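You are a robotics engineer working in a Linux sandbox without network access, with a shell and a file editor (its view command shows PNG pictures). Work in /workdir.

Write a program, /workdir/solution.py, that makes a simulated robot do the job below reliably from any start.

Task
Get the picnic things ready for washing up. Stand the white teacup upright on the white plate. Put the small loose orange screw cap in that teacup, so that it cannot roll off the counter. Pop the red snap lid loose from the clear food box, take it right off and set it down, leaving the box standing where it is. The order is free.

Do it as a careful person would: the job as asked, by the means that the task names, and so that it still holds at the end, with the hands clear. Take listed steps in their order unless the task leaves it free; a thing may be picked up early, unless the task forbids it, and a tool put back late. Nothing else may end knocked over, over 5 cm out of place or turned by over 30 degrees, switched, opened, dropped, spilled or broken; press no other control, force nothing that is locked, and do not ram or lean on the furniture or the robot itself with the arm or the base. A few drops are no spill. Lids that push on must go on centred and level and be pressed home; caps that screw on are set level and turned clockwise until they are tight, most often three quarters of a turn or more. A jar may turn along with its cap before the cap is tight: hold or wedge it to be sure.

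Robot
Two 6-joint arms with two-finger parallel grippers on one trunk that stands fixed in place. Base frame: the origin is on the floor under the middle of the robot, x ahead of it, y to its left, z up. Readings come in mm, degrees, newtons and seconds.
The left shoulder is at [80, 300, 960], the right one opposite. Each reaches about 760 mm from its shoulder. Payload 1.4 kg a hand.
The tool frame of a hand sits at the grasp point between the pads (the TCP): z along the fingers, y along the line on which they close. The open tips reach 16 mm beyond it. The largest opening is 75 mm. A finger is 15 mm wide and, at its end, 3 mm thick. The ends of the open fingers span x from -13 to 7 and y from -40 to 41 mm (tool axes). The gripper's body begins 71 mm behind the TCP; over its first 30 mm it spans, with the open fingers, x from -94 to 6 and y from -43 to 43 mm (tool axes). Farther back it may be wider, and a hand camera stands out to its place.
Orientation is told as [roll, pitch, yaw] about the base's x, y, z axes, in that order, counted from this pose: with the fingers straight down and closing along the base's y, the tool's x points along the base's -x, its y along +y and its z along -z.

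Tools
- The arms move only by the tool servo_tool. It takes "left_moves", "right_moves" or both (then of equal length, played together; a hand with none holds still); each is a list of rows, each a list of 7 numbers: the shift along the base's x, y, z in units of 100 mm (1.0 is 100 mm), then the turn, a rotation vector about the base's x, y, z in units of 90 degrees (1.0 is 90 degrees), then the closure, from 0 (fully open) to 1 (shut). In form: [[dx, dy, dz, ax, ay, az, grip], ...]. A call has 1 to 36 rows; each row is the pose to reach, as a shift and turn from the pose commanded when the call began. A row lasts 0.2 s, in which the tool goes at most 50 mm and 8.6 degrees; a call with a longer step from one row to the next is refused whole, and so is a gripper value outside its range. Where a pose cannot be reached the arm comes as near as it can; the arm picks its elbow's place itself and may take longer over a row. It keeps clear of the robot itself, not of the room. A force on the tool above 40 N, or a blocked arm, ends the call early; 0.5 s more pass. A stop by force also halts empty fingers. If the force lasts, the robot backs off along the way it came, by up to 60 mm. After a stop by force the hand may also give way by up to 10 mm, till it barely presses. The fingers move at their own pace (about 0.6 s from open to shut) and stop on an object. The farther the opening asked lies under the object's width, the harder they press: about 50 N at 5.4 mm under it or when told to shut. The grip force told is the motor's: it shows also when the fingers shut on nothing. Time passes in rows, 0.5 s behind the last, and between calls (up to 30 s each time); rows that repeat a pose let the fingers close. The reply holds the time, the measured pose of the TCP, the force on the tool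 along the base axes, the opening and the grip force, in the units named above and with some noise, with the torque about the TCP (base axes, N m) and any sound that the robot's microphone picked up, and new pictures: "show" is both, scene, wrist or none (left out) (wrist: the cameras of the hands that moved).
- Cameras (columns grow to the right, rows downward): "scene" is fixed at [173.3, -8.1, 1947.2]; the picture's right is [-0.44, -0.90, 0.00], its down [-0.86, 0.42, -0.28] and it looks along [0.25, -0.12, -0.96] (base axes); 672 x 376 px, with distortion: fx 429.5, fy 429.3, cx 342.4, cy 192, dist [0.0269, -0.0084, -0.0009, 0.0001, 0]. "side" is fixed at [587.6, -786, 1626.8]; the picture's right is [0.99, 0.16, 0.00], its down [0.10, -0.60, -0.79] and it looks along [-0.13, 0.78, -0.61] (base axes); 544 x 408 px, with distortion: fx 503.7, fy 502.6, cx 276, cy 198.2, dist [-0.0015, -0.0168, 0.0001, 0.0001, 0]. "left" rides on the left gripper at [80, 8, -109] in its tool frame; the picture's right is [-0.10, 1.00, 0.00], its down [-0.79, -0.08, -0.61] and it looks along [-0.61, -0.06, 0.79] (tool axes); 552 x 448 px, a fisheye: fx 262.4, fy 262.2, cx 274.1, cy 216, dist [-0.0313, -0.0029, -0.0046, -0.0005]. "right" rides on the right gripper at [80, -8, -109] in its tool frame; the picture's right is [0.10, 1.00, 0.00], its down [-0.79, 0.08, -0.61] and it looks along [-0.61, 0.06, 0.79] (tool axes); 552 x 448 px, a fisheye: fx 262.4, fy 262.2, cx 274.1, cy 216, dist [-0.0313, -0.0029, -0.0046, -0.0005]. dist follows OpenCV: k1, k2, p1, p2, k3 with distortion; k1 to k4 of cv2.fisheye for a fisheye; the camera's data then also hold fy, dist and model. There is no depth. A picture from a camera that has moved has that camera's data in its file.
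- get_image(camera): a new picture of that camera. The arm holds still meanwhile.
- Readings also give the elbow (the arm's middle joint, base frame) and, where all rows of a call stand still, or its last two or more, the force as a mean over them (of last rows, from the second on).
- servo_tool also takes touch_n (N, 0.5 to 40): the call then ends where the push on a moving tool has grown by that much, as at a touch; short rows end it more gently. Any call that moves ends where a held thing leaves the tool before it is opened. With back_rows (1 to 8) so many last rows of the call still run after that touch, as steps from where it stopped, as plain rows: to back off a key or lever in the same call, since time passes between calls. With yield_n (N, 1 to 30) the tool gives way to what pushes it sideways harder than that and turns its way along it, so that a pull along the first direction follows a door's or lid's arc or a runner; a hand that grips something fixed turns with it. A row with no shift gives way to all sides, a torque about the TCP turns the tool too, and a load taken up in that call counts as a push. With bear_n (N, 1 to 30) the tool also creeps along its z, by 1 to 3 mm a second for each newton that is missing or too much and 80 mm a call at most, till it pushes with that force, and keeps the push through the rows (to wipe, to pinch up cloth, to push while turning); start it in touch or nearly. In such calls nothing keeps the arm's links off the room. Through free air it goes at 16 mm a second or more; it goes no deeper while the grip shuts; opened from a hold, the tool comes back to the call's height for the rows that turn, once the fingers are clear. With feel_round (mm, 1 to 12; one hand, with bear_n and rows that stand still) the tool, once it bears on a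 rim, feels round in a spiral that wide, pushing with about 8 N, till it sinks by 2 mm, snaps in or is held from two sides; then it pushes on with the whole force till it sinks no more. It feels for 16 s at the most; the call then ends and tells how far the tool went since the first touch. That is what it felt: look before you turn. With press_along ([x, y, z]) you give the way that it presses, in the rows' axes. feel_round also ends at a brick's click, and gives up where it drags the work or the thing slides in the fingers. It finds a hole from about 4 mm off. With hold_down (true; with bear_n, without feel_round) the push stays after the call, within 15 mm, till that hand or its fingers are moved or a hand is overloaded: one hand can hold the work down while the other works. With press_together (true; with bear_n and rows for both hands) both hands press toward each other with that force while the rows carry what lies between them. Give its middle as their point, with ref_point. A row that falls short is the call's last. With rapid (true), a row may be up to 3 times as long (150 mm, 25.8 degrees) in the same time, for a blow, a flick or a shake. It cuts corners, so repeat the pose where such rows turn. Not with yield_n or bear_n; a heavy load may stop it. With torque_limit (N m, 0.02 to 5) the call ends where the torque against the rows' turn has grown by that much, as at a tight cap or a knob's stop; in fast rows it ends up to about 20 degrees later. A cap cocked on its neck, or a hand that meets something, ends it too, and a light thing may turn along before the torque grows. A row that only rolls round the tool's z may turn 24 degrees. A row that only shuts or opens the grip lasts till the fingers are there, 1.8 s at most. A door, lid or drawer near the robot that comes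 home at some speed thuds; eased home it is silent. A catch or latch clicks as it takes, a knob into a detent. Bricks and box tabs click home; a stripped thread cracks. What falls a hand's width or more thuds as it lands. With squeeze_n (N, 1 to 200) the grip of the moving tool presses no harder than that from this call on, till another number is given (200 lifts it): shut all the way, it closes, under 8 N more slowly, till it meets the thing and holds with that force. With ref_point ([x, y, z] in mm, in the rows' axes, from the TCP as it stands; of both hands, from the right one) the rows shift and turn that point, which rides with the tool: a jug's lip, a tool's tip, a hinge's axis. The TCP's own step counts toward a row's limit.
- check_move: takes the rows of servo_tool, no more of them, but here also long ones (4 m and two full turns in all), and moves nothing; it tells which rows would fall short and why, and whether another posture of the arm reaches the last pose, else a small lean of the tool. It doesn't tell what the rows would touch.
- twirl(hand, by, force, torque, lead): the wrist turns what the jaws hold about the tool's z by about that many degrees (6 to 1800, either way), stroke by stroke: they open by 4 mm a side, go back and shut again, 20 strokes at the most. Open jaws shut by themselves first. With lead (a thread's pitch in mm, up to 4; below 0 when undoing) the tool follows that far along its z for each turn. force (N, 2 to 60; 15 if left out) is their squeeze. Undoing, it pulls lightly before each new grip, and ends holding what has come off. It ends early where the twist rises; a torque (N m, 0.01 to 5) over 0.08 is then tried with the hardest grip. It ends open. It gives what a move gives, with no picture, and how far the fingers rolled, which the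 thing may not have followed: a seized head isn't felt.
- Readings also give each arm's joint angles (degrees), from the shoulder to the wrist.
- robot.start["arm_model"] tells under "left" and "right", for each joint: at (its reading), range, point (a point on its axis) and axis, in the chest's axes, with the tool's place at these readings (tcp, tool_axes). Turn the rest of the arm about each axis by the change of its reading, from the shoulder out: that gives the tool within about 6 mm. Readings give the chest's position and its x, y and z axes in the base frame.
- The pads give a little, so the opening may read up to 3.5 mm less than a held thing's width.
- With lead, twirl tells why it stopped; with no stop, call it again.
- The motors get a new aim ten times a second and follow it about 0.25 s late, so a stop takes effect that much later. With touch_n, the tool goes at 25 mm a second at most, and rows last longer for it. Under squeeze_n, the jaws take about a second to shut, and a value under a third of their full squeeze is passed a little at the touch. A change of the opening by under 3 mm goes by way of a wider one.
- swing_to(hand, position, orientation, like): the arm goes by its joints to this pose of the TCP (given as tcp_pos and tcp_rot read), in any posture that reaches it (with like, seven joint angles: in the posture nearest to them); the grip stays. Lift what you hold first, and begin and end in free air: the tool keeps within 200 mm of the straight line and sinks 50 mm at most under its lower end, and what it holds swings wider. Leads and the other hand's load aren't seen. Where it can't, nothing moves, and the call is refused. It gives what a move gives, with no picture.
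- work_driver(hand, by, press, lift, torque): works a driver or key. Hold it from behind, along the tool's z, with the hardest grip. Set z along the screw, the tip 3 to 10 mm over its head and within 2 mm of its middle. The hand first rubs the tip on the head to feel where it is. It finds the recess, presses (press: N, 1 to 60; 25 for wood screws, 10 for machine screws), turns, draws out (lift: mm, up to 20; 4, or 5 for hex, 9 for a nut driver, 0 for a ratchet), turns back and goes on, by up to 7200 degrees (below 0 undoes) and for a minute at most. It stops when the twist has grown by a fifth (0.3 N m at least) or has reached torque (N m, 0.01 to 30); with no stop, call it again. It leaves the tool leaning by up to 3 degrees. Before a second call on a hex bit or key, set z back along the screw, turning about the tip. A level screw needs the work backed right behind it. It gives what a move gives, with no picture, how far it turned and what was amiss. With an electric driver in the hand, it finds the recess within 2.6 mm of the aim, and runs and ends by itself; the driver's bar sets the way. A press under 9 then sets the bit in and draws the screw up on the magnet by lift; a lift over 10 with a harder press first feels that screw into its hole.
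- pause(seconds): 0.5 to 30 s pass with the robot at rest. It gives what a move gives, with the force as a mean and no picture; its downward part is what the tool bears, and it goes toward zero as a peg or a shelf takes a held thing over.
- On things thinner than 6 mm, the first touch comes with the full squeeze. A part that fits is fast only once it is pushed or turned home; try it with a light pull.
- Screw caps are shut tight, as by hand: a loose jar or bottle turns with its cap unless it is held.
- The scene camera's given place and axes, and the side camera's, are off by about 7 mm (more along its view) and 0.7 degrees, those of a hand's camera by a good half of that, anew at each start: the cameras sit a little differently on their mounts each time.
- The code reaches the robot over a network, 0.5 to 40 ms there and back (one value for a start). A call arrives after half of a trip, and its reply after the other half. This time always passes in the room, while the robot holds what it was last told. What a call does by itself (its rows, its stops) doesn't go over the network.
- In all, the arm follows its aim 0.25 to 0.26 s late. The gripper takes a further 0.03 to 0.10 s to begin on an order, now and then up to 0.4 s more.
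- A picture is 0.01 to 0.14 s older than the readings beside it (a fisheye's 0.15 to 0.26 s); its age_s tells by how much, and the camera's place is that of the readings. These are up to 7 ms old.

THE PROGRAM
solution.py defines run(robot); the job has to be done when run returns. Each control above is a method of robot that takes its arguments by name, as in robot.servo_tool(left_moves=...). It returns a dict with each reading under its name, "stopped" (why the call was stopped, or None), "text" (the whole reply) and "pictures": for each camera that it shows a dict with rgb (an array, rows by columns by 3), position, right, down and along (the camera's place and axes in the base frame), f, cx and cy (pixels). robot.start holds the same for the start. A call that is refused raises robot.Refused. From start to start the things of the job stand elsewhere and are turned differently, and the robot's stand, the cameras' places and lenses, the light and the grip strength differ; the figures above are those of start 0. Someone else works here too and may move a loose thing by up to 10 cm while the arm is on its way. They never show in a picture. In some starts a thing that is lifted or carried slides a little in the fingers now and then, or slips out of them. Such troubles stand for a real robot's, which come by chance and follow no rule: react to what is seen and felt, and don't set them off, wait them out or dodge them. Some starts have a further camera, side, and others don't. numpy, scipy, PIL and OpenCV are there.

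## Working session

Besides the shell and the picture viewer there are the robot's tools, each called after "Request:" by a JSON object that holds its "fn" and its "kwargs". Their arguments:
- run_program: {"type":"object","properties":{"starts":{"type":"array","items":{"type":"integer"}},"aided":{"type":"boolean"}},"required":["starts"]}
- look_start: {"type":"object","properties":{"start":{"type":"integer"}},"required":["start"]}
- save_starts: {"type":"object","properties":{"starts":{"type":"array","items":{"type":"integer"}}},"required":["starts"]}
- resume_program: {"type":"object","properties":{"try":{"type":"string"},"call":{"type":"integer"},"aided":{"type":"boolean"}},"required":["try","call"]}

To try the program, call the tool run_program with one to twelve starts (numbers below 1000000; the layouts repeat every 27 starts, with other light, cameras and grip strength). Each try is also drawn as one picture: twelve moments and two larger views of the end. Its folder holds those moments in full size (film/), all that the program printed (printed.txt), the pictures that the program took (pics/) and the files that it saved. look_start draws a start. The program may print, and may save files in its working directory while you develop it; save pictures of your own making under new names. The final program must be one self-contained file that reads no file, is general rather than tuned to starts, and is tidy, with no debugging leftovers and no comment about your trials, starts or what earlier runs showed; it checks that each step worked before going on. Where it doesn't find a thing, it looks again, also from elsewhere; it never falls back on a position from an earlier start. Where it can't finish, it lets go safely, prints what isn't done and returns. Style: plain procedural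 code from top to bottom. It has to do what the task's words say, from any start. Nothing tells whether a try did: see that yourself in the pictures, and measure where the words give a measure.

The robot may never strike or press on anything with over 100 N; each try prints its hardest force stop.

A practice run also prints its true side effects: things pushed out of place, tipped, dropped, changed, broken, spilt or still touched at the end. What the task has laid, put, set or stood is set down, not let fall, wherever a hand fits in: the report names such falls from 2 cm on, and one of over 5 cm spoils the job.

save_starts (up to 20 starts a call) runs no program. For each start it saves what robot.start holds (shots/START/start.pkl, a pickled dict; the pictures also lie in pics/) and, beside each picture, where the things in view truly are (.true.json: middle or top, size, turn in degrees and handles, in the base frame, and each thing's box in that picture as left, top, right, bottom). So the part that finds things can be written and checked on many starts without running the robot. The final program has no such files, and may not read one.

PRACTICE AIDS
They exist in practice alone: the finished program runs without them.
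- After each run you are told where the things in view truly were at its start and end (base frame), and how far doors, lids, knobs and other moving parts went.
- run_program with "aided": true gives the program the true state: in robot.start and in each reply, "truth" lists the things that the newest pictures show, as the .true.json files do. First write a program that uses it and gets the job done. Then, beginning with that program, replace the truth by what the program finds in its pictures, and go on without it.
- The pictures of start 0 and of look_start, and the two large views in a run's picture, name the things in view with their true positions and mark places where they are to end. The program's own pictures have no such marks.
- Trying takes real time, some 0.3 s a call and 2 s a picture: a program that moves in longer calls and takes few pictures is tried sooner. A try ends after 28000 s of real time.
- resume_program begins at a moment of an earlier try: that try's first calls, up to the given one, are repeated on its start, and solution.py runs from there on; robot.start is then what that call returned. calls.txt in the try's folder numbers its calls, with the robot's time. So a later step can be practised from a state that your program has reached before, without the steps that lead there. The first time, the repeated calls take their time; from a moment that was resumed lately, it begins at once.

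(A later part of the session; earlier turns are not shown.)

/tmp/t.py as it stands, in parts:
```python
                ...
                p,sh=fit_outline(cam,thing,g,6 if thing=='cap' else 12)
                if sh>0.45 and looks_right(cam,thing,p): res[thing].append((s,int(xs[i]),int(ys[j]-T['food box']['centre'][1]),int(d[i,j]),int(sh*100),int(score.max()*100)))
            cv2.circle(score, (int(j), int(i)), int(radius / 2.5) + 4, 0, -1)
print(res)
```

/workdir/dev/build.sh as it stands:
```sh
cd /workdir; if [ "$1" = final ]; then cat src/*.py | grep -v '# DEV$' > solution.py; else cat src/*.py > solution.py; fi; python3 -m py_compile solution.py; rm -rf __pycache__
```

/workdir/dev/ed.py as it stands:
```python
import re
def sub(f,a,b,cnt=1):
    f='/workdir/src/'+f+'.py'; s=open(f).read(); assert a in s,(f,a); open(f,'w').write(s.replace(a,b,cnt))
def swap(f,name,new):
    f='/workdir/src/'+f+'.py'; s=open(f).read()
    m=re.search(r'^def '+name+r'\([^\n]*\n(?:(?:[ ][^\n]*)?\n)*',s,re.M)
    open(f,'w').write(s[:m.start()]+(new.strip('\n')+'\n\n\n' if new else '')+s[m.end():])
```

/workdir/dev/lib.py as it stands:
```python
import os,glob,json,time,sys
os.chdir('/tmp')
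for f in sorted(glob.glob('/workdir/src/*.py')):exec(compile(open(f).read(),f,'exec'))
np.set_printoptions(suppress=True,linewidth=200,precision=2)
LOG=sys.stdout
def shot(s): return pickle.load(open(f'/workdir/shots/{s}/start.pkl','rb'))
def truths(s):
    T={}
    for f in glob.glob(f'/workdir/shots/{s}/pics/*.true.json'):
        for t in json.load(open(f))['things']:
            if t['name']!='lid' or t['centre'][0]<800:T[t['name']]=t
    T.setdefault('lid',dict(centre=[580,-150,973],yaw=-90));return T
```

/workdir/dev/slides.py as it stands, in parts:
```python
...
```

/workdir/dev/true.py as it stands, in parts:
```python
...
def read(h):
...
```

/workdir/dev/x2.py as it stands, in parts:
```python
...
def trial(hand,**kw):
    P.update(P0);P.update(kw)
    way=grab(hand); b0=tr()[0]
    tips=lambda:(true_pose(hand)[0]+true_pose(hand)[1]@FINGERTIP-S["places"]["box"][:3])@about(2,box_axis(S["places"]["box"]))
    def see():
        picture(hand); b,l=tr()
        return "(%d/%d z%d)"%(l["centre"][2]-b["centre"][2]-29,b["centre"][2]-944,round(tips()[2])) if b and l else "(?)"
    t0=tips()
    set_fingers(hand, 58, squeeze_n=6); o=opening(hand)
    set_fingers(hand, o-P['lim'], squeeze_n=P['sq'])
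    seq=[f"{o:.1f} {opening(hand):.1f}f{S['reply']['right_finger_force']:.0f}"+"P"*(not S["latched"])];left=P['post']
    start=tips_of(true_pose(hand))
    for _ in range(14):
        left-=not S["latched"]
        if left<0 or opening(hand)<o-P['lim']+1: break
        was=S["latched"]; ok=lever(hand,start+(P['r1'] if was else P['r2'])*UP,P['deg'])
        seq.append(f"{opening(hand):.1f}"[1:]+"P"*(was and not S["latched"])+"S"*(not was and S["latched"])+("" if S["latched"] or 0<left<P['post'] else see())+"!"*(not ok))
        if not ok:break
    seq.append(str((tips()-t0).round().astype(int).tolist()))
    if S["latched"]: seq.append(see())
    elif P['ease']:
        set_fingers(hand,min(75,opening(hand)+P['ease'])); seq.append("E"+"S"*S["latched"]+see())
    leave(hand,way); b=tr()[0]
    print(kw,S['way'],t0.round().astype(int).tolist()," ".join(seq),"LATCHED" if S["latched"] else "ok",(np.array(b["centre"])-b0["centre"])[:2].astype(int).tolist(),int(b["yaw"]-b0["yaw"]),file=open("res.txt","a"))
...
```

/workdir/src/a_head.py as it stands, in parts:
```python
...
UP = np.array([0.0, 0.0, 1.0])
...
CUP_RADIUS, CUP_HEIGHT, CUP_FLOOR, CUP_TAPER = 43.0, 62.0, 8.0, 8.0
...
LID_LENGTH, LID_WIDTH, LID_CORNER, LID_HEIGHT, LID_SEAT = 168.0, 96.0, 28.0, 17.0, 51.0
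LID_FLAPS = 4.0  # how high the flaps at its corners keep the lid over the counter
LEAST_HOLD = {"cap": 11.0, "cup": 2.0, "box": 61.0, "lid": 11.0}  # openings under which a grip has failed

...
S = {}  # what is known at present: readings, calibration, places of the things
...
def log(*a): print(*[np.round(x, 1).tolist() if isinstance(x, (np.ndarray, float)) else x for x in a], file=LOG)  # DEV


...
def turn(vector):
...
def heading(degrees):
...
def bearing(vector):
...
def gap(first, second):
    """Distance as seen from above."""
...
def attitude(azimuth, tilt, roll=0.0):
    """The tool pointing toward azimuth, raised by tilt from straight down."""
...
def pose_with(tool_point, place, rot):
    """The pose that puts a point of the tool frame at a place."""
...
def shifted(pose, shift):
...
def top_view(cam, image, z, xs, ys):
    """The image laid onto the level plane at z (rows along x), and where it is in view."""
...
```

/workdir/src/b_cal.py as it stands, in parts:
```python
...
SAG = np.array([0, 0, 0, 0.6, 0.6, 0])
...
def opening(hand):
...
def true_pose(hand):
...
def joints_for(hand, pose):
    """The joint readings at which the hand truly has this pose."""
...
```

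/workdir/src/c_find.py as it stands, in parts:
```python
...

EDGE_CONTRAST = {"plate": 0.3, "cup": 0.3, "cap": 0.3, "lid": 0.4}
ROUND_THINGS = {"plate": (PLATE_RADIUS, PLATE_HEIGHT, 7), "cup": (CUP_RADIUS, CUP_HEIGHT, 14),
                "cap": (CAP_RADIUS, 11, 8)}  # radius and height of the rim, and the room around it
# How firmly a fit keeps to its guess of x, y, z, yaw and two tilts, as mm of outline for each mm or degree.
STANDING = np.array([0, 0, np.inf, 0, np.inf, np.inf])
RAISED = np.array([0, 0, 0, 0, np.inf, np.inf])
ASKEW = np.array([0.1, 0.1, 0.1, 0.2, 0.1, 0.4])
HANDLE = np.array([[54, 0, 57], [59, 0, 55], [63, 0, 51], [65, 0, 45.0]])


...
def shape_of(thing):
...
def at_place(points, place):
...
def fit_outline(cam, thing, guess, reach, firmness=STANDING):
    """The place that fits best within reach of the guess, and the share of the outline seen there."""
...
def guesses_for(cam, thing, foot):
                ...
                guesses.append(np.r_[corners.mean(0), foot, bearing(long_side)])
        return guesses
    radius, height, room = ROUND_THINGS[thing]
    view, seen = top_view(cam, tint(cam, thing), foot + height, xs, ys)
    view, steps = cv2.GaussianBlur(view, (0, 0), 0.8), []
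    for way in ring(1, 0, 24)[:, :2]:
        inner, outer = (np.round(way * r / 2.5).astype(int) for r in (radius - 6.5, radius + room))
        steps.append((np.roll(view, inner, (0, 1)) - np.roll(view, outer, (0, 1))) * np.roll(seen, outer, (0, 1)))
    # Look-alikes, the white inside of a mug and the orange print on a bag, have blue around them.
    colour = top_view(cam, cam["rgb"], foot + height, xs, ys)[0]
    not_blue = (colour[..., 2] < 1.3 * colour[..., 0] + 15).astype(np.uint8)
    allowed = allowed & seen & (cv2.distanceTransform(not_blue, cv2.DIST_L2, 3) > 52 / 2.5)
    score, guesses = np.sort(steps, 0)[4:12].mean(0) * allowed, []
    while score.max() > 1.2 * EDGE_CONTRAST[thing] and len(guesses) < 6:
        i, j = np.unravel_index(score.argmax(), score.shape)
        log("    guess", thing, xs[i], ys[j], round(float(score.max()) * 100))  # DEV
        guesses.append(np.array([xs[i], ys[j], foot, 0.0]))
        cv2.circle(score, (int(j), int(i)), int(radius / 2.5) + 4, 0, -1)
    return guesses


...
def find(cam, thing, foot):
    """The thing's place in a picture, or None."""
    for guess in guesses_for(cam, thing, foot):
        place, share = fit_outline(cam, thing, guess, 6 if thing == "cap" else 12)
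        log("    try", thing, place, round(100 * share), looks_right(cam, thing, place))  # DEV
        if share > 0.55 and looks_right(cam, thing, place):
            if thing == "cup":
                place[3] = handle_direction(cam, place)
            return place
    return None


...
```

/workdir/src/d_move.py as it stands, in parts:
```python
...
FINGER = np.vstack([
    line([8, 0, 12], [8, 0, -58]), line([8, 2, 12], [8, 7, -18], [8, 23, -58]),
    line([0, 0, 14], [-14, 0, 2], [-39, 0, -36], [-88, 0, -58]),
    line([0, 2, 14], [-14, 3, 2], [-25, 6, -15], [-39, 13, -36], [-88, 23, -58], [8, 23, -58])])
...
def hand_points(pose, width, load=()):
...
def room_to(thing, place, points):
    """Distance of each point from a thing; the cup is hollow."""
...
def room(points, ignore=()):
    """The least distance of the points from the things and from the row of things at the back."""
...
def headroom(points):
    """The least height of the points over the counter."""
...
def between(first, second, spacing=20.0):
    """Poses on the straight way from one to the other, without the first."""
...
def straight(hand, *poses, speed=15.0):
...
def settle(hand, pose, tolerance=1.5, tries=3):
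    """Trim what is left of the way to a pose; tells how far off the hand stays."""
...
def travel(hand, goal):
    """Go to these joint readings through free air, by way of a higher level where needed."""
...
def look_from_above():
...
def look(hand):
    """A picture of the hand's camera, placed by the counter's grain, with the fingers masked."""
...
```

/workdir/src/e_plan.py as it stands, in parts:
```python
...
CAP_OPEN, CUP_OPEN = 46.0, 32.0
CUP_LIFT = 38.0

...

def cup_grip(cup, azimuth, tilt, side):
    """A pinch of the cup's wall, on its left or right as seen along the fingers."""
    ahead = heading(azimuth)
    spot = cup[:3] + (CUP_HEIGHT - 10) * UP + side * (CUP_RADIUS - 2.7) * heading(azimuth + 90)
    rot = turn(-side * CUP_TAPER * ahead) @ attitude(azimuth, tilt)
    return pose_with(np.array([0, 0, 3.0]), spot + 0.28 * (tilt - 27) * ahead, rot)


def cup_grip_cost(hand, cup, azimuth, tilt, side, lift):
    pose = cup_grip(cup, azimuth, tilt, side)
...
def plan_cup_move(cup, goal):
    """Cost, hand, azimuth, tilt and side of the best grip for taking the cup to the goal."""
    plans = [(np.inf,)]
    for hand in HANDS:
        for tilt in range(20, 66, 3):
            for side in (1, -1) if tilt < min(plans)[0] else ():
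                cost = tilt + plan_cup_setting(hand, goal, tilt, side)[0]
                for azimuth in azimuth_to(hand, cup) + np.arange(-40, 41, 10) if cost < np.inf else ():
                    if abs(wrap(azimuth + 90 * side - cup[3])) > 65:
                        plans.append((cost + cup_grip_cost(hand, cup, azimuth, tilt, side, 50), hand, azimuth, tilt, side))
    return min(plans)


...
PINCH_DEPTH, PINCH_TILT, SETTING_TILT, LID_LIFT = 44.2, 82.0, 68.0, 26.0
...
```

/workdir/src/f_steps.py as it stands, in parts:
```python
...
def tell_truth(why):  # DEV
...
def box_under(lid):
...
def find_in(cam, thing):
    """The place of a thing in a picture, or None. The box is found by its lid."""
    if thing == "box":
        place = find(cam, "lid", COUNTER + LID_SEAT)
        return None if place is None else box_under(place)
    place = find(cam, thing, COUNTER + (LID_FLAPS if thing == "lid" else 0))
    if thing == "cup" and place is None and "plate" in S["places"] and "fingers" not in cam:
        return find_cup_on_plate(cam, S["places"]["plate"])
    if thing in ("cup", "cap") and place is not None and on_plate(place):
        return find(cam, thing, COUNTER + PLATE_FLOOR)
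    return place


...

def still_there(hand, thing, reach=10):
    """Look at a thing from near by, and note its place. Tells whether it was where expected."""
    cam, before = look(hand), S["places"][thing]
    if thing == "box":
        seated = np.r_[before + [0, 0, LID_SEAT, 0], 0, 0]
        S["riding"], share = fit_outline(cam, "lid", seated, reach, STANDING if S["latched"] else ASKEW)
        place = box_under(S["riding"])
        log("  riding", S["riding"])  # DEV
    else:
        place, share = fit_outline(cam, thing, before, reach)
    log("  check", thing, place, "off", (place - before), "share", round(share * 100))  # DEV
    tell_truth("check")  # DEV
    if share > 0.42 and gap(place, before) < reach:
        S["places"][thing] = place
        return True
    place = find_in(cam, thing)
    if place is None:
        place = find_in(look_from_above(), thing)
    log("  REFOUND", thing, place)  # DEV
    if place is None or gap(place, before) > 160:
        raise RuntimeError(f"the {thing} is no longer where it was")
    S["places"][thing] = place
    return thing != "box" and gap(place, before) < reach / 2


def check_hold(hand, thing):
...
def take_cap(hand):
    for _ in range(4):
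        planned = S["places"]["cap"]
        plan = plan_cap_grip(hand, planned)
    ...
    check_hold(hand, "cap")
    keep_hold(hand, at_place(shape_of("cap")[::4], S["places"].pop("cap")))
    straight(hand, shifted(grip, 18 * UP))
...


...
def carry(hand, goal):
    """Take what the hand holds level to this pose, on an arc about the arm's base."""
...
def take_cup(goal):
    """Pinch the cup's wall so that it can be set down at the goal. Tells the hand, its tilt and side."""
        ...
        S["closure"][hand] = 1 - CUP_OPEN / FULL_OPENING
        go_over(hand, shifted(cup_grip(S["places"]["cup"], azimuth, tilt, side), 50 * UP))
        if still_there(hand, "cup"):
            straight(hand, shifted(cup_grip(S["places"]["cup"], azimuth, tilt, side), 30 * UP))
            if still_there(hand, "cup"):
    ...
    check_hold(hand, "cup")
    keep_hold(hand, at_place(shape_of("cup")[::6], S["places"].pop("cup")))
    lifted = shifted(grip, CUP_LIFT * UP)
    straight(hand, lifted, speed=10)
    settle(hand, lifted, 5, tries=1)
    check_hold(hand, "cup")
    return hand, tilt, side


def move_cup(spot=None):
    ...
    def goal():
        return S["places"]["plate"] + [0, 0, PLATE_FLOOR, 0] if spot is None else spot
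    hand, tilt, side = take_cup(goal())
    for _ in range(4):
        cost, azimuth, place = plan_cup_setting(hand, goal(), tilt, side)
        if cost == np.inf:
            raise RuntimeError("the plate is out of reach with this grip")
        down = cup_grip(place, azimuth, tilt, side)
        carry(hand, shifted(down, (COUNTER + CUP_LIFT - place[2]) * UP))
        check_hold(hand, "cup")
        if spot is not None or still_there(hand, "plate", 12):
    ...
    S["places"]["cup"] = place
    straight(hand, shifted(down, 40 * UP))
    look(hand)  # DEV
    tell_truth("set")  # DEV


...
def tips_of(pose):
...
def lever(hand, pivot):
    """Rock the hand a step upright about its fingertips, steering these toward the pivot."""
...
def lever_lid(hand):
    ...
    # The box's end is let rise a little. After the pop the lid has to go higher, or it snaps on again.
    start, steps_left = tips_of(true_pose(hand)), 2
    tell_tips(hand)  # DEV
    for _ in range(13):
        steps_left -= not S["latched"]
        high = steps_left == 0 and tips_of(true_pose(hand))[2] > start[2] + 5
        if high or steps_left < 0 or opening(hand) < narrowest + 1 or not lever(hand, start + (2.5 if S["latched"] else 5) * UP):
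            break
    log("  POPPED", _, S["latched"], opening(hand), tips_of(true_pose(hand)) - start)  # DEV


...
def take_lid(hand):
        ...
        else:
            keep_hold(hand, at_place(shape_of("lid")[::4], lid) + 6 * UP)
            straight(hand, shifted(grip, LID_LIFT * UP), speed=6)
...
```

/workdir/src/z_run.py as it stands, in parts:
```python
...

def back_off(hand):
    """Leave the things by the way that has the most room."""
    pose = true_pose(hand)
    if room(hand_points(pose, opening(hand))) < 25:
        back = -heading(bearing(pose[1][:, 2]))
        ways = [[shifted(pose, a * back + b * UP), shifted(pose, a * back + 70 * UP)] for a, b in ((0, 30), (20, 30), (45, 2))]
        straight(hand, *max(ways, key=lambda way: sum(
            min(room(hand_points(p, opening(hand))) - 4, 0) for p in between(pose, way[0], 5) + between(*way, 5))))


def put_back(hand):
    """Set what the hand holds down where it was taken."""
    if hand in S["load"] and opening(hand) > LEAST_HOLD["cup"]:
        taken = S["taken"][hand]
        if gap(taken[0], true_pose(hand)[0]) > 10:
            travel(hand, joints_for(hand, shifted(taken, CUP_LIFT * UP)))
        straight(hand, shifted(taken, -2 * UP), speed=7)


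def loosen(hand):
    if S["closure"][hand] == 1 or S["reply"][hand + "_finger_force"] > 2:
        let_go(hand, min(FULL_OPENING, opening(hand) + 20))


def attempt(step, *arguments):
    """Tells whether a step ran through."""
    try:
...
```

```bash
cd /workdir; sed -i 's/d=2.5\*cv2.distanceTransform(\(.*\), 3)/d=2.5*np.minimum(cv2.distanceTransform(\1, 3),399)/' /tmp/t.py; python3 /tmp/t.py
```

```text
{'cup': [(0, 712, -235, 780, 51, 36), (5, 445, 767, 36, 59, 36), (6, 480, 845, 31, 45, 37), (8, 697, -232, 777, 50, 38), (18, 700, -230, 156, 50, 38), (19, 472, 875, 44, 51, 44), (21, 465, 815, 21, 54, 36), (23, 680, -237, 997, 63, 37), (25, 710, -232, 147, 45, 36), (25, 385, 707, 35, 45, 36), (32, 472, 887, 41, 54, 44), (37, 692, -235, 140, 47, 36)], 'cap': [(0, 480, 925, 11, 93, 51), (1, 492, 822, 15, 77, 104), (1, 497, 925, 21, 58, 76), (1, 465, 830, 16, 65, 36), (5, 500, 910, 13, 66, 117), (5, 497, 967, 11, 56, 105), (5, 450, 962, 16, 76, 95), (5, 530, 947, 11, 69, 72), (6, 547, 932, 10, 80, 61), (6, 547, 907, 11, 79, 53), (7, 525, 892, 11, 68, 147), (7, 490, 902, 15, 91, 108), (7, 555, 905, 10, 55, 64), (7, 552, 927, 13, 61, 56), (7, 495, 800, 14, 54, 48), (9, 417, 840, 9, 75, 39), (10, 505, 800, 11, 83, 129), (10, 482, 810, 14, 56, 48), (10, 507, 845, 9, 88, 36), (11, 520, 812, 14, 77, 106), (11, 422, 725, 28, 88, 42), (12, 472, 832, 20, 80, 44), (14, 460, 815, 20, 63, 40), (19, 505, 810, 12, 76, 108), (19, 502, 867, 16, 84, 97), (19, 542, 927, 11, 80, 51), (19, 482, 827, 16, 52, 39), (21, 492, 830, 18, 83, 50), (22, 502, 912, 13, 70, 140), (22, 467, 922, 17, 61, 83), (24, 517, 942, 13, 47, 54), (28, 505, 807, 14, 76, 120), (28, 510, 910, 13, 59, 108), (28, 505, 862, 14, 80, 106), (28, 440, 827, 19, 79, 92), (28, 477, 920, 35, 59, 55), (28, 485, 875, 19, 79, 54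), (28, 542, 922, 11, 65, 51), (28, 482, 820, 19, 68, 44), (32, 545, 962, 12, 75, 55), (32, 545, 937, 11, 77, 54), (32, 507, 975, 20, 59, 48), (34, 525, 922, 13, 68, 113), (34, 512, 875, 19, 73, 65), (34, 495, 890, 25, 62, 48), (34, 495, 930, 22, 72, 42), (34, 557, 930, 9, 61, 40), (37, 512, 927, 12, 45, 171), (37, 477, 932, 9, 70, 57), (39, 470, 915, 15, 72, 85)]}
```

```bash
cd /workdir; sed -i 's/if gap(g,T\[name\]\[.centre.\])>40:/if gap(g,T[name]["centre"])<=40:/; s/if sh>0.45 and looks_right(cam,thing,p):/if 1:/; s/^print(res)/[print(k,len(v),sorted(x[4] for x in v)[:8],sorted(x[5] for x in v)[:8],sorted(x[3] for x in v)[:4]) for k,v in res.items()]/' /tmp/t.py; python3 /tmp/t.py; grep -h -B3 "REFOUND c\|REFOUND plate" runs/04[69]*/log.txt runs/036*/log.txt | grep "try" | cut -c1-60 | tr -s ' ' | tr '\n' ';'
```

```text
cup 40 [73, 73, 77, 84, 90, 90, 93, 93] [61, 66, 66, 67, 70, 73, 73, 74] [119, 143, 146, 148]
cap 37 [83, 86, 88, 88, 97, 98, 100, 100] [42, 44, 46, 46, 49, 51, 51, 52] [501, 504, 507, 509]
 try cap [407.9, -397.6, 914.0, 0.0] 100 True; try cap [490.9, -215.4, 914.0, 0.0] 38 True; try cap [428.5, -108.7, 914.0, 0.0] 33 True; try cap [438.1, -134.9, 914.0, 0.0] 100 True; try cap [413.6, -134.8, 914.0, 0.0] 28 True; try cap [427.2, -160.2, 914.0, 0.0] 100 True; try plate [653.9, -144.6, 914.0, 0.0] 83 True; try cap [448.1, 427.8, 914.0, 0.0] 100 True; try cap [455.0, 422.0, 914.0, 0.0] 100 True; try cap [469.8, 410.2, 914.0, 0.0] 100 True; try cup [402.1, 337.1, 914.0, 0.0] 49 True; try cap [492.3, -119.9, 914.0, 0.0] 100 True; try cap [474.9, -267.9, 914.0, 0.0] 100 True; try cup [705.2, -551.6, 914.0, 0.0] 44 True;
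```

```bash
cd /workdir; cat > /tmp/e.py <<'EOF'
exec(open('dev/ed.py').read())
sub('c_find','''EDGE_CONTRAST = {"plate": 0.3, "cup": 0.3, "cap": 0.3, "lid": 0.4}
''','''EDGE_CONTRAST = {"plate": 0.3, "cup": 0.3, "cap": 0.3, "lid": 0.4}
LEAST_SCORE = {"plate": 0.4, "cup": 0.48, "cap": 0.3}
LEAST_SHARE = {"plate": 0.55, "cup": 0.68, "cap": 0.55, "lid": 0.55}
''')
sub('c_find','''ASKEW = np.array([0.1, 0.1, 0.1, 0.2, 0.1, 0.4])
''','''ASKEW = np.array([0.1, 0.1, 0.1, 0.2, 0.1, 0.4])
HANGING = np.array([0.3, 0.3, 0.03, 0, 0.5, 0.5])
''')
sub('c_find','''    # Look-alikes, the white inside of a mug and the orange print on a bag, have blue around them.
    colour = top_view(cam, cam["rgb"], foot + height, xs, ys)[0]
    not_blue = (colour[..., 2] < 1.3 * colour[..., 0] + 15).astype(np.uint8)
    allowed = allowed & seen & (cv2.distanceTransform(not_blue, cv2.DIST_L2, 3) > 52 / 2.5)
    score, guesses = np.sort(steps, 0)[4:12].mean(0) * allowed, []
    while score.max() > 1.2 * EDGE_CONTRAST[thing] and len(guesses) < 6:
''','''    # Look-alikes, the white inside of a mug and the orange print on a bag, have blue around them.
    colour = top_view(cam, cam["rgb"], foot + height, xs, ys)[0]
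    not_blue = (colour[..., 2] < 1.3 * colour[..., 0] + 15).astype(np.uint8)
    allowed = allowed & seen & (cv2.distanceTransform(not_blue, cv2.DIST_L2, 3) > 39 / 2.5)
    score, guesses = np.sort(steps, 0)[4:12].mean(0) * allowed, []
    while score.max() > LEAST_SCORE[thing] and len(guesses) < 6:
''')
sub('c_find','if share > 0.55 and looks','if share > LEAST_SHARE[thing] and looks')
sub('f_steps','''"plate" in S["places"] and "fingers" not in cam:''','''"plate" in S["places"] and cam is S["overview"]:''')
swap('f_steps','still_there','''
def others_moved(above, thing):
    """Whether any other thing shows at a new place from above. One that the arm hides keeps its place."""
    moved = False
    for other, before in S["places"].items():
        if other != thing and not (other in ("box", "lid") and S["box_open"]):
            place = find_in(above, other)
            if place is not None and 18 < gap(place, before) < 130:
                S["places"][other], moved = place, True
                log("  MOVED", other, before, place)  # DEV
    return moved


def still_there(hand, thing, reach=10):
    """Look at a thing from near by, and note its place. Tells whether all was where expected."""
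    cam, above, before = look(hand), look_from_above(), S["places"][thing]
    quiet = not others_moved(above, thing)
    if thing == "box":
        seated = np.r_[before + [0, 0, LID_SEAT, 0], 0, 0]
        S["riding"], share = fit_outline(cam, "lid", seated, reach, STANDING if S["latched"] else ASKEW)
        place = box_under(S["riding"])
        log("  riding", S["riding"])  # DEV
    else:
        place, share = fit_outline(cam, thing, before, reach)
    log("  check", thing, place, "off", (place - before), "share", round(share * 100))  # DEV
    tell_truth("check")  # DEV
    if share > 0.35 and gap(place, before) < reach:
        S["places"][thing] = place
        return quiet
    for view in (cam, above):
        place = find_in(view, thing)
        log("  REFOUND", thing, place)  # DEV
        if place is not None and gap(place, before) < 160:
            S["places"][thing] = place
            return False
    raise RuntimeError(f"the {thing} is no longer where it was")
''')
swap('d_move','keep_hold','''
def keep_hold(hand, thing, place):
    """From now on the thing's points ride with the hand."""
    pose = true_pose(hand)
    S["taken"][hand] = thing, place, pose
    S["load"][hand] = (at_place(shape_of(thing)[::4], place) - pose[0]) @ pose[1]
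    S["places"].pop(thing, None)
''')
sub('f_steps','''keep_hold(hand, at_place(shape_of("cap")[::4], S["places"].pop("cap")))''','''keep_hold(hand, "cap", S["places"]["cap"])''')
sub('f_steps','''keep_hold(hand, at_place(shape_of("lid")[::4], lid) + 6 * UP)''','''keep_hold(hand, "lid", lid)''')
sub('f_steps','''    keep_hold(hand, at_place(shape_of("cup")[::6], S["places"].pop("cup")))
    lifted = shifted(grip, CUP_LIFT * UP)
    straight(hand, lifted, speed=10)
    settle(hand, lifted, 5, tries=1)
    check_hold(hand, "cup")
    return hand, tilt, side
''','''    keep_hold(hand, "cup", S["places"]["cup"])
    lifted = shifted(grip, CUP_LIFT * UP)
    straight(hand, lifted, speed=10)
    settle(hand, lifted, 5, tries=1)
    check_hold(hand, "cup")
    return hand, tilt, side


def cup_sag(hand):
    """How far the held cup has slid down in the pinch."""
    cam, (place, rot) = look(hand), true_pose(hand)
    foot = place + rot @ S["load"][hand][:12].mean(0)
    fits = [fit_outline(cam, "cup", np.r_[foot - sag * UP, 0, 0, 0], 8, HANGING) for sag in (0, 9, 18)]
    cup, share = max(fits, key=lambda fit: fit[1])
    log("  SAG", cup - np.r_[foot, 0, 0, 0], share * 100, foot)  # DEV
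    tell_truth("sag")  # DEV
    return max(foot[2] - cup[2], 0) if share > 0.35 else 0
''')
sub('f_steps','''    hand, tilt, side = take_cup(goal())
    for _ in range(4):
''','''    hand, tilt, side = take_cup(goal())
    sag = cup_sag(hand)
    if sag > 9:
        thing, place, pose = S["taken"][hand]
        S["taken"][hand] = thing, place, shifted(pose, (sag - 3) * UP)
        raise RuntimeError("the cup has slid down in the fingers")
    for _ in range(4):
''')
sub('f_steps','''        down = cup_grip(place, azimuth, tilt, side)
''','''        down = shifted(cup_grip(place, azimuth, tilt, side), sag * UP)
''')
sub('f_steps','''    straight(hand, shifted(down, 40 * UP))
    look(hand)  # DEV''','''    straight(hand, shifted(down, 48 * UP))
    look(hand)  # DEV''')
sub('f_steps','''side), 50 * UP))
        if still_there(hand, "cup"):
            straight(hand, shifted(cup_grip(S["places"]["cup"], azimuth, tilt, side), 30 * UP))''','''side), 55 * UP))
        if still_there(hand, "cup"):
            straight(hand, shifted(cup_grip(S["places"]["cup"], azimuth, tilt, side), 37 * UP))''')
sub('e_plan','CUP_LIFT = 38.0','CUP_LIFT = 40.0')
swap('e_plan','cup_grip','''
def cup_grip(cup, azimuth, tilt, side):
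    """A pinch of the cup's wall, on its left or right as seen along the fingers, as deep as the tilt allows."""
    ahead, depth = heading(azimuth), np.interp(tilt, [35, 62], [18, 11])
    wall = CUP_RADIUS - 1.5 - depth / 8
    beyond = 0.28 * (tilt - 27) + (depth - 10) * np.tan(np.radians(tilt)) / 2
    spot = cup[:3] + (CUP_HEIGHT - depth) * UP + side * wall * heading(azimuth + 90) + beyond * ahead
    return pose_with(np.array([0, 0, 3.0]), spot, turn(-side * CUP_TAPER * ahead) @ attitude(azimuth, tilt))
''')
sub('e_plan','azimuth, tilt, side, 50), hand','azimuth, tilt, side, 55), hand')
sub('f_steps','''    start, steps_left = tips_of(true_pose(hand)), 2
''','''    start, steps_loose = tips_of(true_pose(hand)), 0
''')
sub('f_steps','''    for _ in range(13):
        steps_left -= not S["latched"]
        high = steps_left == 0 and tips_of(true_pose(hand))[2] > start[2] + 5
        if high or steps_left < 0 or opening(hand) < narrowest + 1 or not lever(hand, start + (2.5 if S["latched"] else 5) * UP):
            break
''','''    for _ in range(14):
        high = steps_loose > 0 and tips_of(true_pose(hand))[2] > start[2] + 5.5
        if high or steps_loose == 4 or opening(hand) < narrowest + 1:
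            break
        steps_loose += not S["latched"]
        if not lever(hand, start + (2.5 if S["latched"] else 6) * UP):
            break
''')
swap('z_run','back_off','''
def back_off(hand):
    """Leave the things by the way that has the most room."""
    pose = true_pose(hand)
    cloud = hand_points(pose, opening(hand))
    if room(cloud) < 25 or headroom(cloud) < CUP_HEIGHT + 10:
        back = -heading(bearing(pose[1][:, 2]))
        ways = [[shifted(pose, a * back + b * UP), shifted(pose, a * back + 70 * UP)] for a, b in ((0, 30), (20, 30), (45, 2))]
        straight(hand, *max(ways, key=lambda way: sum(
            min(room(hand_points(p, opening(hand))) - 4, 0) for p in between(pose, way[0], 5) + between(*way, 5))))
''')
swap('z_run','put_back','''
def put_back(hand):
    """Set what the hand holds down where it was taken."""
    if hand in S["load"] and opening(hand) > LEAST_HOLD["cup"]:
        thing, place, pose = S["taken"][hand]
        if gap(pose[0], true_pose(hand)[0]) > 15:
            if thing == "cup":
                carry(hand, shifted(pose, CUP_LIFT * UP))
            else:
                travel(hand, joints_for(hand, shifted(pose, LID_LIFT * UP)))
        straight(hand, shifted(pose, -2 * UP), speed=7)
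        if thing == "lid":
            S["box_open"] = False
        else:
            S["places"][thing] = place
''')
sub('a_head','"cup": 2.0,','"cup": 1.2,')
EOF
python3 /tmp/e.py; sh dev/build.sh; cat > /tmp/t4.py <<'EOF'
exec(open('/workdir/dev/lib.py').read())
cup=np.array([500,300,914,180.])
for tilt in (20,29,35,41,50,56,62,65):
    for side in (1,):
        g=cup_grip(cup,0,tilt,side); out=[]
        for dz in (0,10,20,37):
            out.append(room_to("cup",cup,hand_points(shifted(g,dz*UP),32)).min())
        pts=hand_points(g,32)
        print(tilt,np.round(out,1),'lowest',round(pts[:len(FINGER)*2,2].min()-914,1),'body',round(pts[len(FINGER)*2:,2].min()-914,1))
EOF
python3 /tmp/t4.py; grep -h "open [0-2]\.[0-9] " runs/04[679]*/log.txt | grep -o "open [0-9.]*" | sort | uniq -c
```

```text
20 [10.4 12.9 11.8 12.5] lowest 30.4 body 98.7
29 [ 9.7 11.8 11.8 11.9] lowest 29.9 body 78.5
35 [ 9.2 11.3 11.8 11.9] lowest 29.7 body 64.5
41 [ 8.5 11.1 11.9 13. ] lowest 31.1 body 51.8
50 [ 7.2 10.3 11.5 15.2] lowest 33.6 body 32.6
56 [ 5.5  9.2 10.8 16.9] lowest 35.4 body 19.9
62 [ 3.9  8.4 11.  18.7] lowest 37.3 body 7.5
65 [ 1.9  7.6 10.6 19.2] lowest 37.5 body 0.7
     10 open 0.0
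      2 open 0.2
      5 open 2.2
```

```bash
cd /workdir; sed -i 's/np.interp(tilt, \[35, 62\], \[18, 11\])/np.interp(tilt, [35, 62], [18, 10])/' src/e_plan.py; sh dev/build.sh; cat > dev/ev.sh <<'EOF'
# key events of the last run of each start
cd /workdir; for s in "$@"; do R=$(ls -d runs/*_start$s|tail -1); echo "== $R"; grep "^CAP\|^CUP\|^PASS\|TROUBLE\|REFOUND\|MOVED\|SAG\|heard\|stopped\|out of reach\|POPPED\|RESYNC\|  foot\|open 0\.[0-9] \|survey .* None" $R/log.txt | grep -v "survey cap None\|heard: pop$" | sed "s/\.0\([],  ]\)/\1/g; s/ F \[[^]]*\]//; s/stopped in row[^|]*stopped in row/stopped in row/; s/^ *//; s/ lift \[.*//; s/{'left'://g; s/'right'://g; s/\(SAG.*\) \[.*/\1/; s/, 914, 0\]/]/g" | cut -c1-130 | tr '\n' ';'; echo; done
EOF
```

```text
(no output)
```

Request:
{"fn": "run_program", "kwargs": {"starts": [35,47,48,50,51,53,59,54], "aided": true}}

```text
start 35: the program ran to its end; ended at 186 s after 123 calls; force stops 0; side effects: none; picture: runs/050_start35/film.png
truly, at the start (base frame, mm): teacup middle [558.0, 203.0, 945.0], turned -124.0 degrees; side plate middle [640.0, -42.0, 924.0], turned 173.0 degrees; orange bottle cap middle [455.0, -73.0, 922.0], turned -125.0 degrees; food box middle [580.0, -250.0, 944.0], turned -90.0 degrees; blue snack bag middle [482.0, 606.0, 940.0], turned 166.0 degrees; lid middle [580.0, -250.0, 973.0], turned -90.0 degrees; towel drawer middle [629.0, 399.0, 783.0], slid to -0.0 (shut 0.0, open 450.0)
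truly, at the end (base frame, mm): teacup middle [643.0, -54.0, 951.0], turned -113.0 degrees; side plate middle [640.0, -42.0, 924.0], turned 173.0 degrees; orange bottle cap middle [649.0, -40.0, 935.0], turned -84.0 degrees; food box middle [584.0, -242.0, 944.0], turned -90.0 degrees; blue snack bag middle [482.0, 606.0, 940.0], turned 166.0 degrees; lid middle [465.0, -226.0, 927.0], turned -89.0 degrees
truly, parts that move: towel drawer slides from 0 (shut) to 450 (open) mm: -0 at the start, -0 to -0 on the way, -0 at the end; kitchen scale tare button slides from 0 (shut) to 2 (open) mm: -0 at the start, -0 to -0 on the way, -0 at the end; kettle switch turns from 0 (shut) to 14 (open) degrees: 0 at the start, 0 to 0 on the way, 0 at the end; kettle lid turns from 0 (shut) to 82 (open) degrees: -0 at the start, -0 to -0 on the way, -0 at the end; toaster browning dial turns from 0 (shut) to 250 (open) degrees: 100 at the start, 100 to 100 on the way, 100 at the end; toaster cancel button slides from 0 (shut) to 2 (open) mm: -0 at the start, -0 to -0 on the way, -0 at the end

start 47: the program ran to its end; ended at 146 s after 96 calls; force stops 0; side effects: none; picture: runs/050_start47/film.png
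truly, at the start (base frame, mm): teacup middle [491.0, 318.0, 945.0], turned 85.0 degrees; side plate middle [620.0, 40.0, 924.0], turned -90.0 degrees; orange bottle cap middle [451.0, -77.0, 922.0], turned -147.0 degrees; food box middle [580.0, -200.0, 944.0], turned -90.0 degrees; blue snack bag middle [482.0, 656.0, 940.0], turned 166.0 degrees; lid middle [580.0, -200.0, 973.0], turned -90.0 degrees
truly, at the end (base frame, mm): teacup middle [624.0, 44.0, 951.0], turned 39.0 degrees; side plate middle [620.0, 40.0, 924.0], turned -90.0 degrees; orange bottle cap middle [612.0, 38.0, 935.0], turned -153.0 degrees; food box middle [579.0, -198.0, 944.0], turned -89.0 degrees; blue snack bag middle [482.0, 656.0, 940.0], turned 166.0 degrees; lid middle [462.0, -164.0, 927.0], turned -88.0 degrees
truly, parts that move: kettle switch turns from 0 (shut) to 14 (open) degrees: 0 at the start, 0 to 0 on the way, 0 at the end; kitchen scale tare button slides from 0 (shut) to 2 (open) mm: -0 at the start, -0 to -0 on the way, -0 at the end; kettle lid turns from 0 (shut) to 82 (open) degrees: -0 at the start, -0 to -0 on the way, -0 at the end; toaster browning dial turns from 0 (shut) to 250 (open) degrees: 100 at the start, 100 to 100 on the way, 100 at the end; toaster cancel button slides from 0 (shut) to 2 (open) mm: -0 at the start, -0 to -0 on the way, -0 at the end

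start 48: the program ran to its end; ended at 147 s after 95 calls; force stops 0; side effects: none; picture: runs/050_start48/film.png
truly, at the start (base frame, mm): teacup middle [554.0, 327.0, 945.0], turned -65.0 degrees; side plate middle [500.0, 103.0, 924.0], turned 25.0 degrees; orange bottle cap middle [450.0, -188.0, 922.0], turned -118.0 degrees; food box middle [580.0, -200.0, 944.0], turned -90.0 degrees; blue snack bag middle [482.0, 656.0, 940.0], turned 166.0 degrees; lid middle [580.0, -200.0, 973.0], turned -90.0 degrees; towel drawer middle [629.0, 449.0, 783.0], slid to -0.0 (shut 0.0, open 450.0)
truly, at the end (base frame, mm): teacup middle [493.0, 92.0, 951.0], turned -103.0 degrees; side plate middle [500.0, 103.0, 924.0], turned 25.0 degrees; orange bottle cap middle [490.0, 97.0, 935.0], turned -105.0 degrees; food box middle [583.0, -196.0, 944.0], turned -89.0 degrees; blue snack bag middle [482.0, 656.0, 940.0], turned 166.0 degrees; lid middle [462.0, -183.0, 927.0], turned -88.0 degrees
truly, parts that move: towel drawer slides from 0 (shut) to 450 (open) mm: -0 at the start, -0 to -0 on the way, -0 at the end; kettle switch turns from 0 (shut) to 14 (open) degrees: 0 at the start, 0 to 0 on the way, 0 at the end; kettle lid turns from 0 (shut) to 82 (open) degrees: -0 at the start, -0 to -0 on the way, -0 at the end; kitchen scale tare button slides from 0 (shut) to 2 (open) mm: -0 at the start, -0 to -0 on the way, -0 at the end; toaster browning dial turns from 0 (shut) to 250 (open) degrees: 100 at the start, 100 to 100 on the way, 100 at the end; toaster cancel button slides from 0 (shut) to 2 (open) mm: -0 at the start, -0 to -0 on the way, -0 at the end

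start 50: the program ran to its end; ended at 148 s after 97 calls; force stops 0; side effects: none; picture: runs/050_start50/film.png
truly, at the start (base frame, mm): teacup middle [593.0, 173.0, 945.0], turned -94.0 degrees; side plate middle [620.0, -10.0, 924.0], turned -90.0 degrees; orange bottle cap middle [467.0, -77.0, 922.0], turned 37.0 degrees; food box middle [580.0, -250.0, 944.0], turned -90.0 degrees; blue snack bag middle [482.0, 606.0, 940.0], turned 166.0 degrees; lid middle [580.0, -250.0, 973.0], turned -90.0 degrees; towel drawer middle [629.0, 399.0, 783.0], slid to -0.0 (shut 0.0, open 450.0)
truly, at the end (base frame, mm): teacup middle [622.0, -20.0, 951.0], turned -93.0 degrees; side plate middle [620.0, -10.0, 924.0], turned -90.0 degrees; orange bottle cap middle [630.0, -9.0, 935.0], turned 67.0 degrees; food box middle [578.0, -247.0, 944.0], turned -89.0 degrees; blue snack bag middle [482.0, 606.0, 940.0], turned 166.0 degrees; lid middle [466.0, -224.0, 927.0], turned -88.0 degrees
truly, parts that move: towel drawer slides from 0 (shut) to 450 (open) mm: -0 at the start, -0 to -0 on the way, -0 at the end; kettle switch turns from 0 (shut) to 14 (open) degrees: 0 at the start, 0 to 0 on the way, 0 at the end; kettle lid turns from 0 (shut) to 82 (open) degrees: -0 at the start, -0 to -0 on the way, -0 at the end; kitchen scale tare button slides from 0 (shut) to 2 (open) mm: -0 at the start, -0 to -0 on the way, -0 at the end; toaster cancel button slides from 0 (shut) to 2 (open) mm: -0 at the start, -0 to -0 on the way, -0 at the end

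start 51: the program ran to its end; ended at 162 s after 107 calls; force stops 0; side effects: none; picture: runs/050_start51/film.png
truly, at the start (base frame, mm): teacup middle [603.0, 247.0, 945.0], turned -171.0 degrees; side plate middle [553.0, 36.0, 924.0], turned 90.0 degrees; orange bottle cap middle [442.0, -154.0, 922.0], turned -151.0 degrees; food box middle [580.0, -250.0, 944.0], turned -90.0 degrees; blue snack bag middle [482.0, 606.0, 940.0], turned 166.0 degrees; lid middle [580.0, -250.0, 973.0], turned -90.0 degrees; towel drawer middle [629.0, 399.0, 783.0], slid to -0.0 (shut 0.0, open 450.0)
truly, at the end (base frame, mm): teacup middle [538.0, 38.0, 951.0], turned 167.0 degrees; side plate middle [553.0, 36.0, 924.0], turned 90.0 degrees; orange bottle cap middle [555.0, 34.0, 935.0], turned -130.0 degrees; food box middle [580.0, -240.0, 944.0], turned -91.0 degrees; blue snack bag middle [482.0, 606.0, 940.0], turned 166.0 degrees; lid middle [461.0, -182.0, 927.0], turned -91.0 degrees
truly, parts that move: towel drawer slides from 0 (shut) to 450 (open) mm: -0 at the start, -0 to -0 on the way, -0 at the end; kettle switch turns from 0 (shut) to 14 (open) degrees: 0 at the start, 0 to 0 on the way, 0 at the end; kettle lid turns from 0 (shut) to 82 (open) degrees: -0 at the start, -0 to -0 on the way, -0 at the end; kitchen scale tare button slides from 0 (shut) to 2 (open) mm: -0 at the start, -0 to -0 on the way, -0 at the end; toaster cancel button slides from 0 (shut) to 2 (open) mm: -0 at the start, -0 to -0 on the way, -0 at the end; toaster browning dial turns from 0 (shut) to 250 (open) degrees: 100 at the start, 100 to 100 on the way, 100 at the end

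start 53: the program ran to its end; ended at 151 s after 99 calls; force stops 0; side effects: none; picture: runs/050_start53/film.png
truly, at the start (base frame, mm): teacup middle [534.0, 281.0, 945.0], turned 75.0 degrees; side plate middle [620.0, 90.0, 924.0], turned -90.0 degrees; orange bottle cap middle [476.0, -158.0, 922.0], turned -92.0 degrees; food box middle [580.0, -150.0, 944.0], turned -90.0 degrees
truly, at the end (base frame, mm): teacup middle [622.0, 95.0, 951.0], turned 33.0 degrees; side plate middle [620.0, 90.0, 924.0], turned -90.0 degrees; orange bottle cap middle [606.0, 92.0, 935.0], turned -94.0 degrees; food box middle [579.0, -144.0, 944.0], turned -90.0 degrees; blue snack bag middle [482.0, 706.0, 940.0], turned 166.0 degrees; lid middle [460.0, -139.0, 927.0], turned -89.0 degrees
truly, parts that move: kettle switch turns from 0 (shut) to 14 (open) degrees: 0 at the start, 0 to 0 on the way, 0 at the end; kettle lid turns from 0 (shut) to 82 (open) degrees: -0 at the start, -0 to -0 on the way, -0 at the end; kitchen scale tare button slides from 0 (shut) to 2 (open) mm: -0 at the start, -0 to -0 on the way, -0 at the end; towel drawer slides from 0 (shut) to 450 (open) mm: -0 at the start, -0 to -0 on the way, -0 at the end; toaster cancel button slides from 0 (shut) to 2 (open) mm: -0 at the start, -0 to -0 on the way, -0 at the end; toaster browning dial turns from 0 (shut) to 250 (open) degrees: 100 at the start, 100 to 100 on the way, 100 at the end

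start 59: the program ran to its end; ended at 215 s after 140 calls; force stops 0; side effects: none; picture: runs/050_start59/film.png
truly, at the start (base frame, mm): teacup middle [578.0, 220.0, 945.0], turned -60.0 degrees; side plate middle [629.0, -100.0, 924.0], turned 94.0 degrees; orange bottle cap middle [499.0, -262.0, 922.0], turned 114.0 degrees; food box middle [580.0, -300.0, 944.0], turned -90.0 degrees; blue snack bag middle [482.0, 556.0, 940.0], turned 166.0 degrees; lid middle [580.0, -300.0, 973.0], turned -90.0 degrees; towel drawer middle [629.0, 349.0, 783.0], slid to -0.0 (shut 0.0, open 450.0)
truly, at the end (base frame, mm): teacup middle [628.0, -110.0, 951.0], turned -85.0 degrees; side plate middle [629.0, -100.0, 924.0], turned 93.0 degrees; orange bottle cap middle [634.0, -101.0, 935.0], turned 149.0 degrees; food box middle [585.0, -294.0, 944.0], turned -94.0 degrees; blue snack bag middle [482.0, 556.0, 940.0], turned 166.0 degrees; lid middle [472.0, -287.0, 927.0], turned -94.0 degrees
truly, parts that move: towel drawer slides from 0 (shut) to 450 (open) mm: -0 at the start, -0 to -0 on the way, -0 at the end; kitchen scale tare button slides from 0 (shut) to 2 (open) mm: -0 at the start, -0 to -0 on the way, -0 at the end; kettle switch turns from 0 (shut) to 14 (open) degrees: 0 at the start, 0 to 0 on the way, 0 at the end; kettle lid turns from 0 (shut) to 82 (open) degrees: -0 at the start, -0 to -0 on the way, -0 at the end; toaster cancel button slides from 0 (shut) to 2 (open) mm: -0 at the start, -0 to -0 on the way, -0 at the end; toaster browning dial turns from 0 (shut) to 250 (open) degrees: 100 at the start, 100 to 100 on the way, 100 at the end

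start 54: the program ran to its end; ended at 157 s after 104 calls; force stops 0; side effects: none; picture: runs/050_start54/film.png
truly, at the start (base frame, mm): teacup middle [444.0, 112.0, 945.0], turned -178.0 degrees; side plate middle [620.0, -10.0, 924.0], turned -90.0 degrees; orange bottle cap middle [481.0, -83.0, 922.0], turned 51.0 degrees; food box middle [580.0, -250.0, 944.0], turned -90.0 degrees; blue snack bag middle [482.0, 606.0, 940.0], turned 166.0 degrees; lid middle [580.0, -250.0, 973.0], turned -90.0 degrees; towel drawer middle [629.0, 399.0, 783.0], slid to -0.0 (shut 0.0, open 450.0)
truly, at the end (base frame, mm): teacup middle [606.0, -7.0, 951.0], turned 152.0 degrees; side plate middle [620.0, -10.0, 924.0], turned -90.0 degrees; orange bottle cap middle [616.0, -18.0, 935.0], turned 44.0 degrees; food box middle [577.0, -250.0, 944.0], turned -89.0 degrees; lid middle [469.0, -335.0, 927.0], turned -86.0 degrees
truly, parts that move: towel drawer slides from 0 (shut) to 450 (open) mm: -0 at the start, -0 to -0 on the way, -0 at the end; kettle switch turns from 0 (shut) to 14 (open) degrees: 0 at the start, 0 to 0 on the way, 0 at the end; kettle lid turns from 0 (shut) to 82 (open) degrees: -0 at the start, -0 to -0 on the way, -0 at the end; kitchen scale tare button slides from 0 (shut) to 2 (open) mm: -0 at the start, -0 to -0 on the way, -0 at the end; toaster cancel button slides from 0 (shut) to 2 (open) mm: -0 at the start, -0 to -0 on the way, -0 at the end; toaster browning dial turns from 0 (shut) to 250 (open) degrees: 100 at the start, 100 to 100 on the way, 100 at the end
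```

```bash
cd /workdir; sh dev/ev.sh 35 47 48 50 51 53 59 54; python3 dev/slides.py "050*"
```

```text
== runs/050_start35
CAP left  8,  inf}  31,  16};CUP 71.9 left -9.9 62 1;SAG [-0.5, 5, 0.1, 0, 0.2, 0.1] 44.4;POPPED 7 False 66.7 [1.9, 2.1, 7.7];r t 143.4 [526.8, -246.9, 985] open 0  ;r t 145.3 [526.8, -246.9, 985] open 0  ;foot 5 -1;
== runs/050_start47
CAP left  8,  inf}  31,  15};CUP 49.7 left 1.2 47 -1;SAG [-0.4, -0.3, 0.9, 0, 0.2, 3] 61.4;POPPED 4 False 68.7 [0.2, 1.3, 7.5];foot 6 -1;
== runs/050_start48
CAP left  8,  inf}  47,  15};CUP 24.7 left 14.2 23 1;SAG [-4.9, -0.4, 3.4, 0, 3.1, -2.7] 82.4;POPPED 4 False 68.5 [1.7, 2, 7.2];foot 4 0;
== runs/050_start50
CAP left  10,  inf}  31,  19};CUP 52.7 left -12 50 1;SAG [-6, 5.9, 3.9, 0, 0.1, -0.1] 38.2;POPPED 5 False 67.2 [0.2, 0.5, 11.2];foot 5 -1;
== runs/050_start51
CAP left  14,  inf}  40,  15};CUP 41.7 left -5.3 41 1;SAG [-1.4, 2.6, 1.4, 0, 0.5, -0.4] 55.6;POPPED 7 False 66.5 [0.3, 2.3, 9.4];foot 5 -1;
== runs/050_start53
CAP left  8,  inf}  47,  23};CUP 45 left -4.2 41 -1;SAG [-2.7, -4, 0.6, 0, 0.2, 0.3] 47.3;POPPED 7 False 67 [-0.1, 2, 8.5];foot 5 0;
== runs/050_start59
CAP left  8,  inf}  None,  34};PASS;CUP 27.7 left 2.9 26 1;SAG [-1.2, 0, 1.8, 0, 0.4, -2.3] 88.5;CUP 48 right 38.2 44 1;SAG [-0.9, 0.8, 1.1, 0, -1.4, -0.5] 55.4;POPPED 5 False 67.3 [1.3, 1.4, 9.1];foot 4 0;
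== runs/050_start54
CAP left  8,  14}  39,  15};MOVED cup [461.7, 111.6, 914, -176] [534.6, 145.5, 914, -176];CUP 55.7 left -18.4 53 -1;SAG [-14.4, 0.9, 8.4, 0, -0.3, -0.4] 27.8;POPPED 4 False 67.4 [-1.7, -1.8, 3.3];foot 6 -1;r t 147.6 [409.2, -344.1, 957.9] open 25.9  right hand out of reach, approached as far as the arm can: row 1 (row 1: the arm can't;
050_start35 cap07 -2/2 cap09 -2/2 lid17 -11/0 lid18 -13/0 lid20 +17/0 lid38 +4/8 lid39 +4/22 lid40 +3/19
050_start47 cap06 +1/15 cap08 +1/15 lid16 -14/0 lid17 -17/0 lid19 +21/0 lid32 +4/5 lid33 +4/19 lid34 +4/17
050_start48 cap06 +2/23 cap08 +1/23 lid16 -9/0 lid17 -13/0 lid19 +20/0 lid32 +5/4 lid33 +4/17 lid34 +4/16
050_start50 cap06 +1/4 cap08 +0/4 lid16 -7/0 lid17 -15/0 lid19 +21/0 lid32 +5/10 lid33 +5/23 lid34 +7/18
050_start51 cap06 +1/1 cap08 +1/1 lid16 -11/0 lid17 -5/0 lid19 +19/0 lid32 +4/7 lid33 +4/20 lid34 +4/17
050_start53 cap06 +2/27 cap08 +1/27 lid16 -11/0 lid17 -17/0 lid19 +22/0 lid32 +4/5 lid33 +4/19 lid34 +4/17
050_start54 cap08 +1/10 cap10 +0/10 lid18 -13/0 lid19 -14/0 lid21 +21/0 lid34 +4/8 lid35 +4/21 lid36 +4/17
050_start59 cap06 -1/12 cap11 -0/16 cap13 -1/16 lid21 -8/0 lid22 +27/0 lid29 -8/0 lid30 -16/0 lid32 +23/0 lid45 +3/6 lid46 +4/21 lid47 +4/17
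```

```bash
cd /workdir; sed -i "s/th='cap' if len(L)==24 else .* else 'lid'/th='cap' if len(L)==24 else 'cup' if len(L)==72 else 'lid'/" dev/slides.py; python3 dev/slides.py "050*" | grep -o "cup[^ ]* [^ ]*" | tr '\n' ' '; sed -n '/spot/,/scene/p' runs/050_start54/log.txt | grep " t \|spot" | cut -c1-260; python3 dev/view.py "54:18+50:16+35:17+53:16+59:21+51:16" 3 0.8 n
```

```text
cup17 -1/1 cup18 -1/2 cup20 -2/8 cup16 +1/2 cup17 +1/2 cup19 +1/3 cup16 +1/4 cup17 -0/3 cup19 -0/4 cup16 -1/2 cup17 -1/1 cup19 -0/1 cup16 +0/2 cup17 +0/2 cup19 +0/2 cup16 -0/0 cup17 +1/0 cup19 +1/1 cup18 -0/1 cup19 -0/0 cup21 -1/1 cup21 -0/2 cup22 +0/2 cup29 +0/0 cup30 +1/1 cup32 +2/1   spot [460.0, -340.0, 914.0, 91.5] [-26.1, -16.1, 163.3, -37.4, 115.4, -78.8]
      r t 141.8 [401.7, -330.6, 974.1] open 15.8 F [-1.6, 2.7, -2.5]  
      r t 143.4 [403.5, -343.6, 966.8] open 15.8 F [-3.2, 4.6, -2.6]  
```

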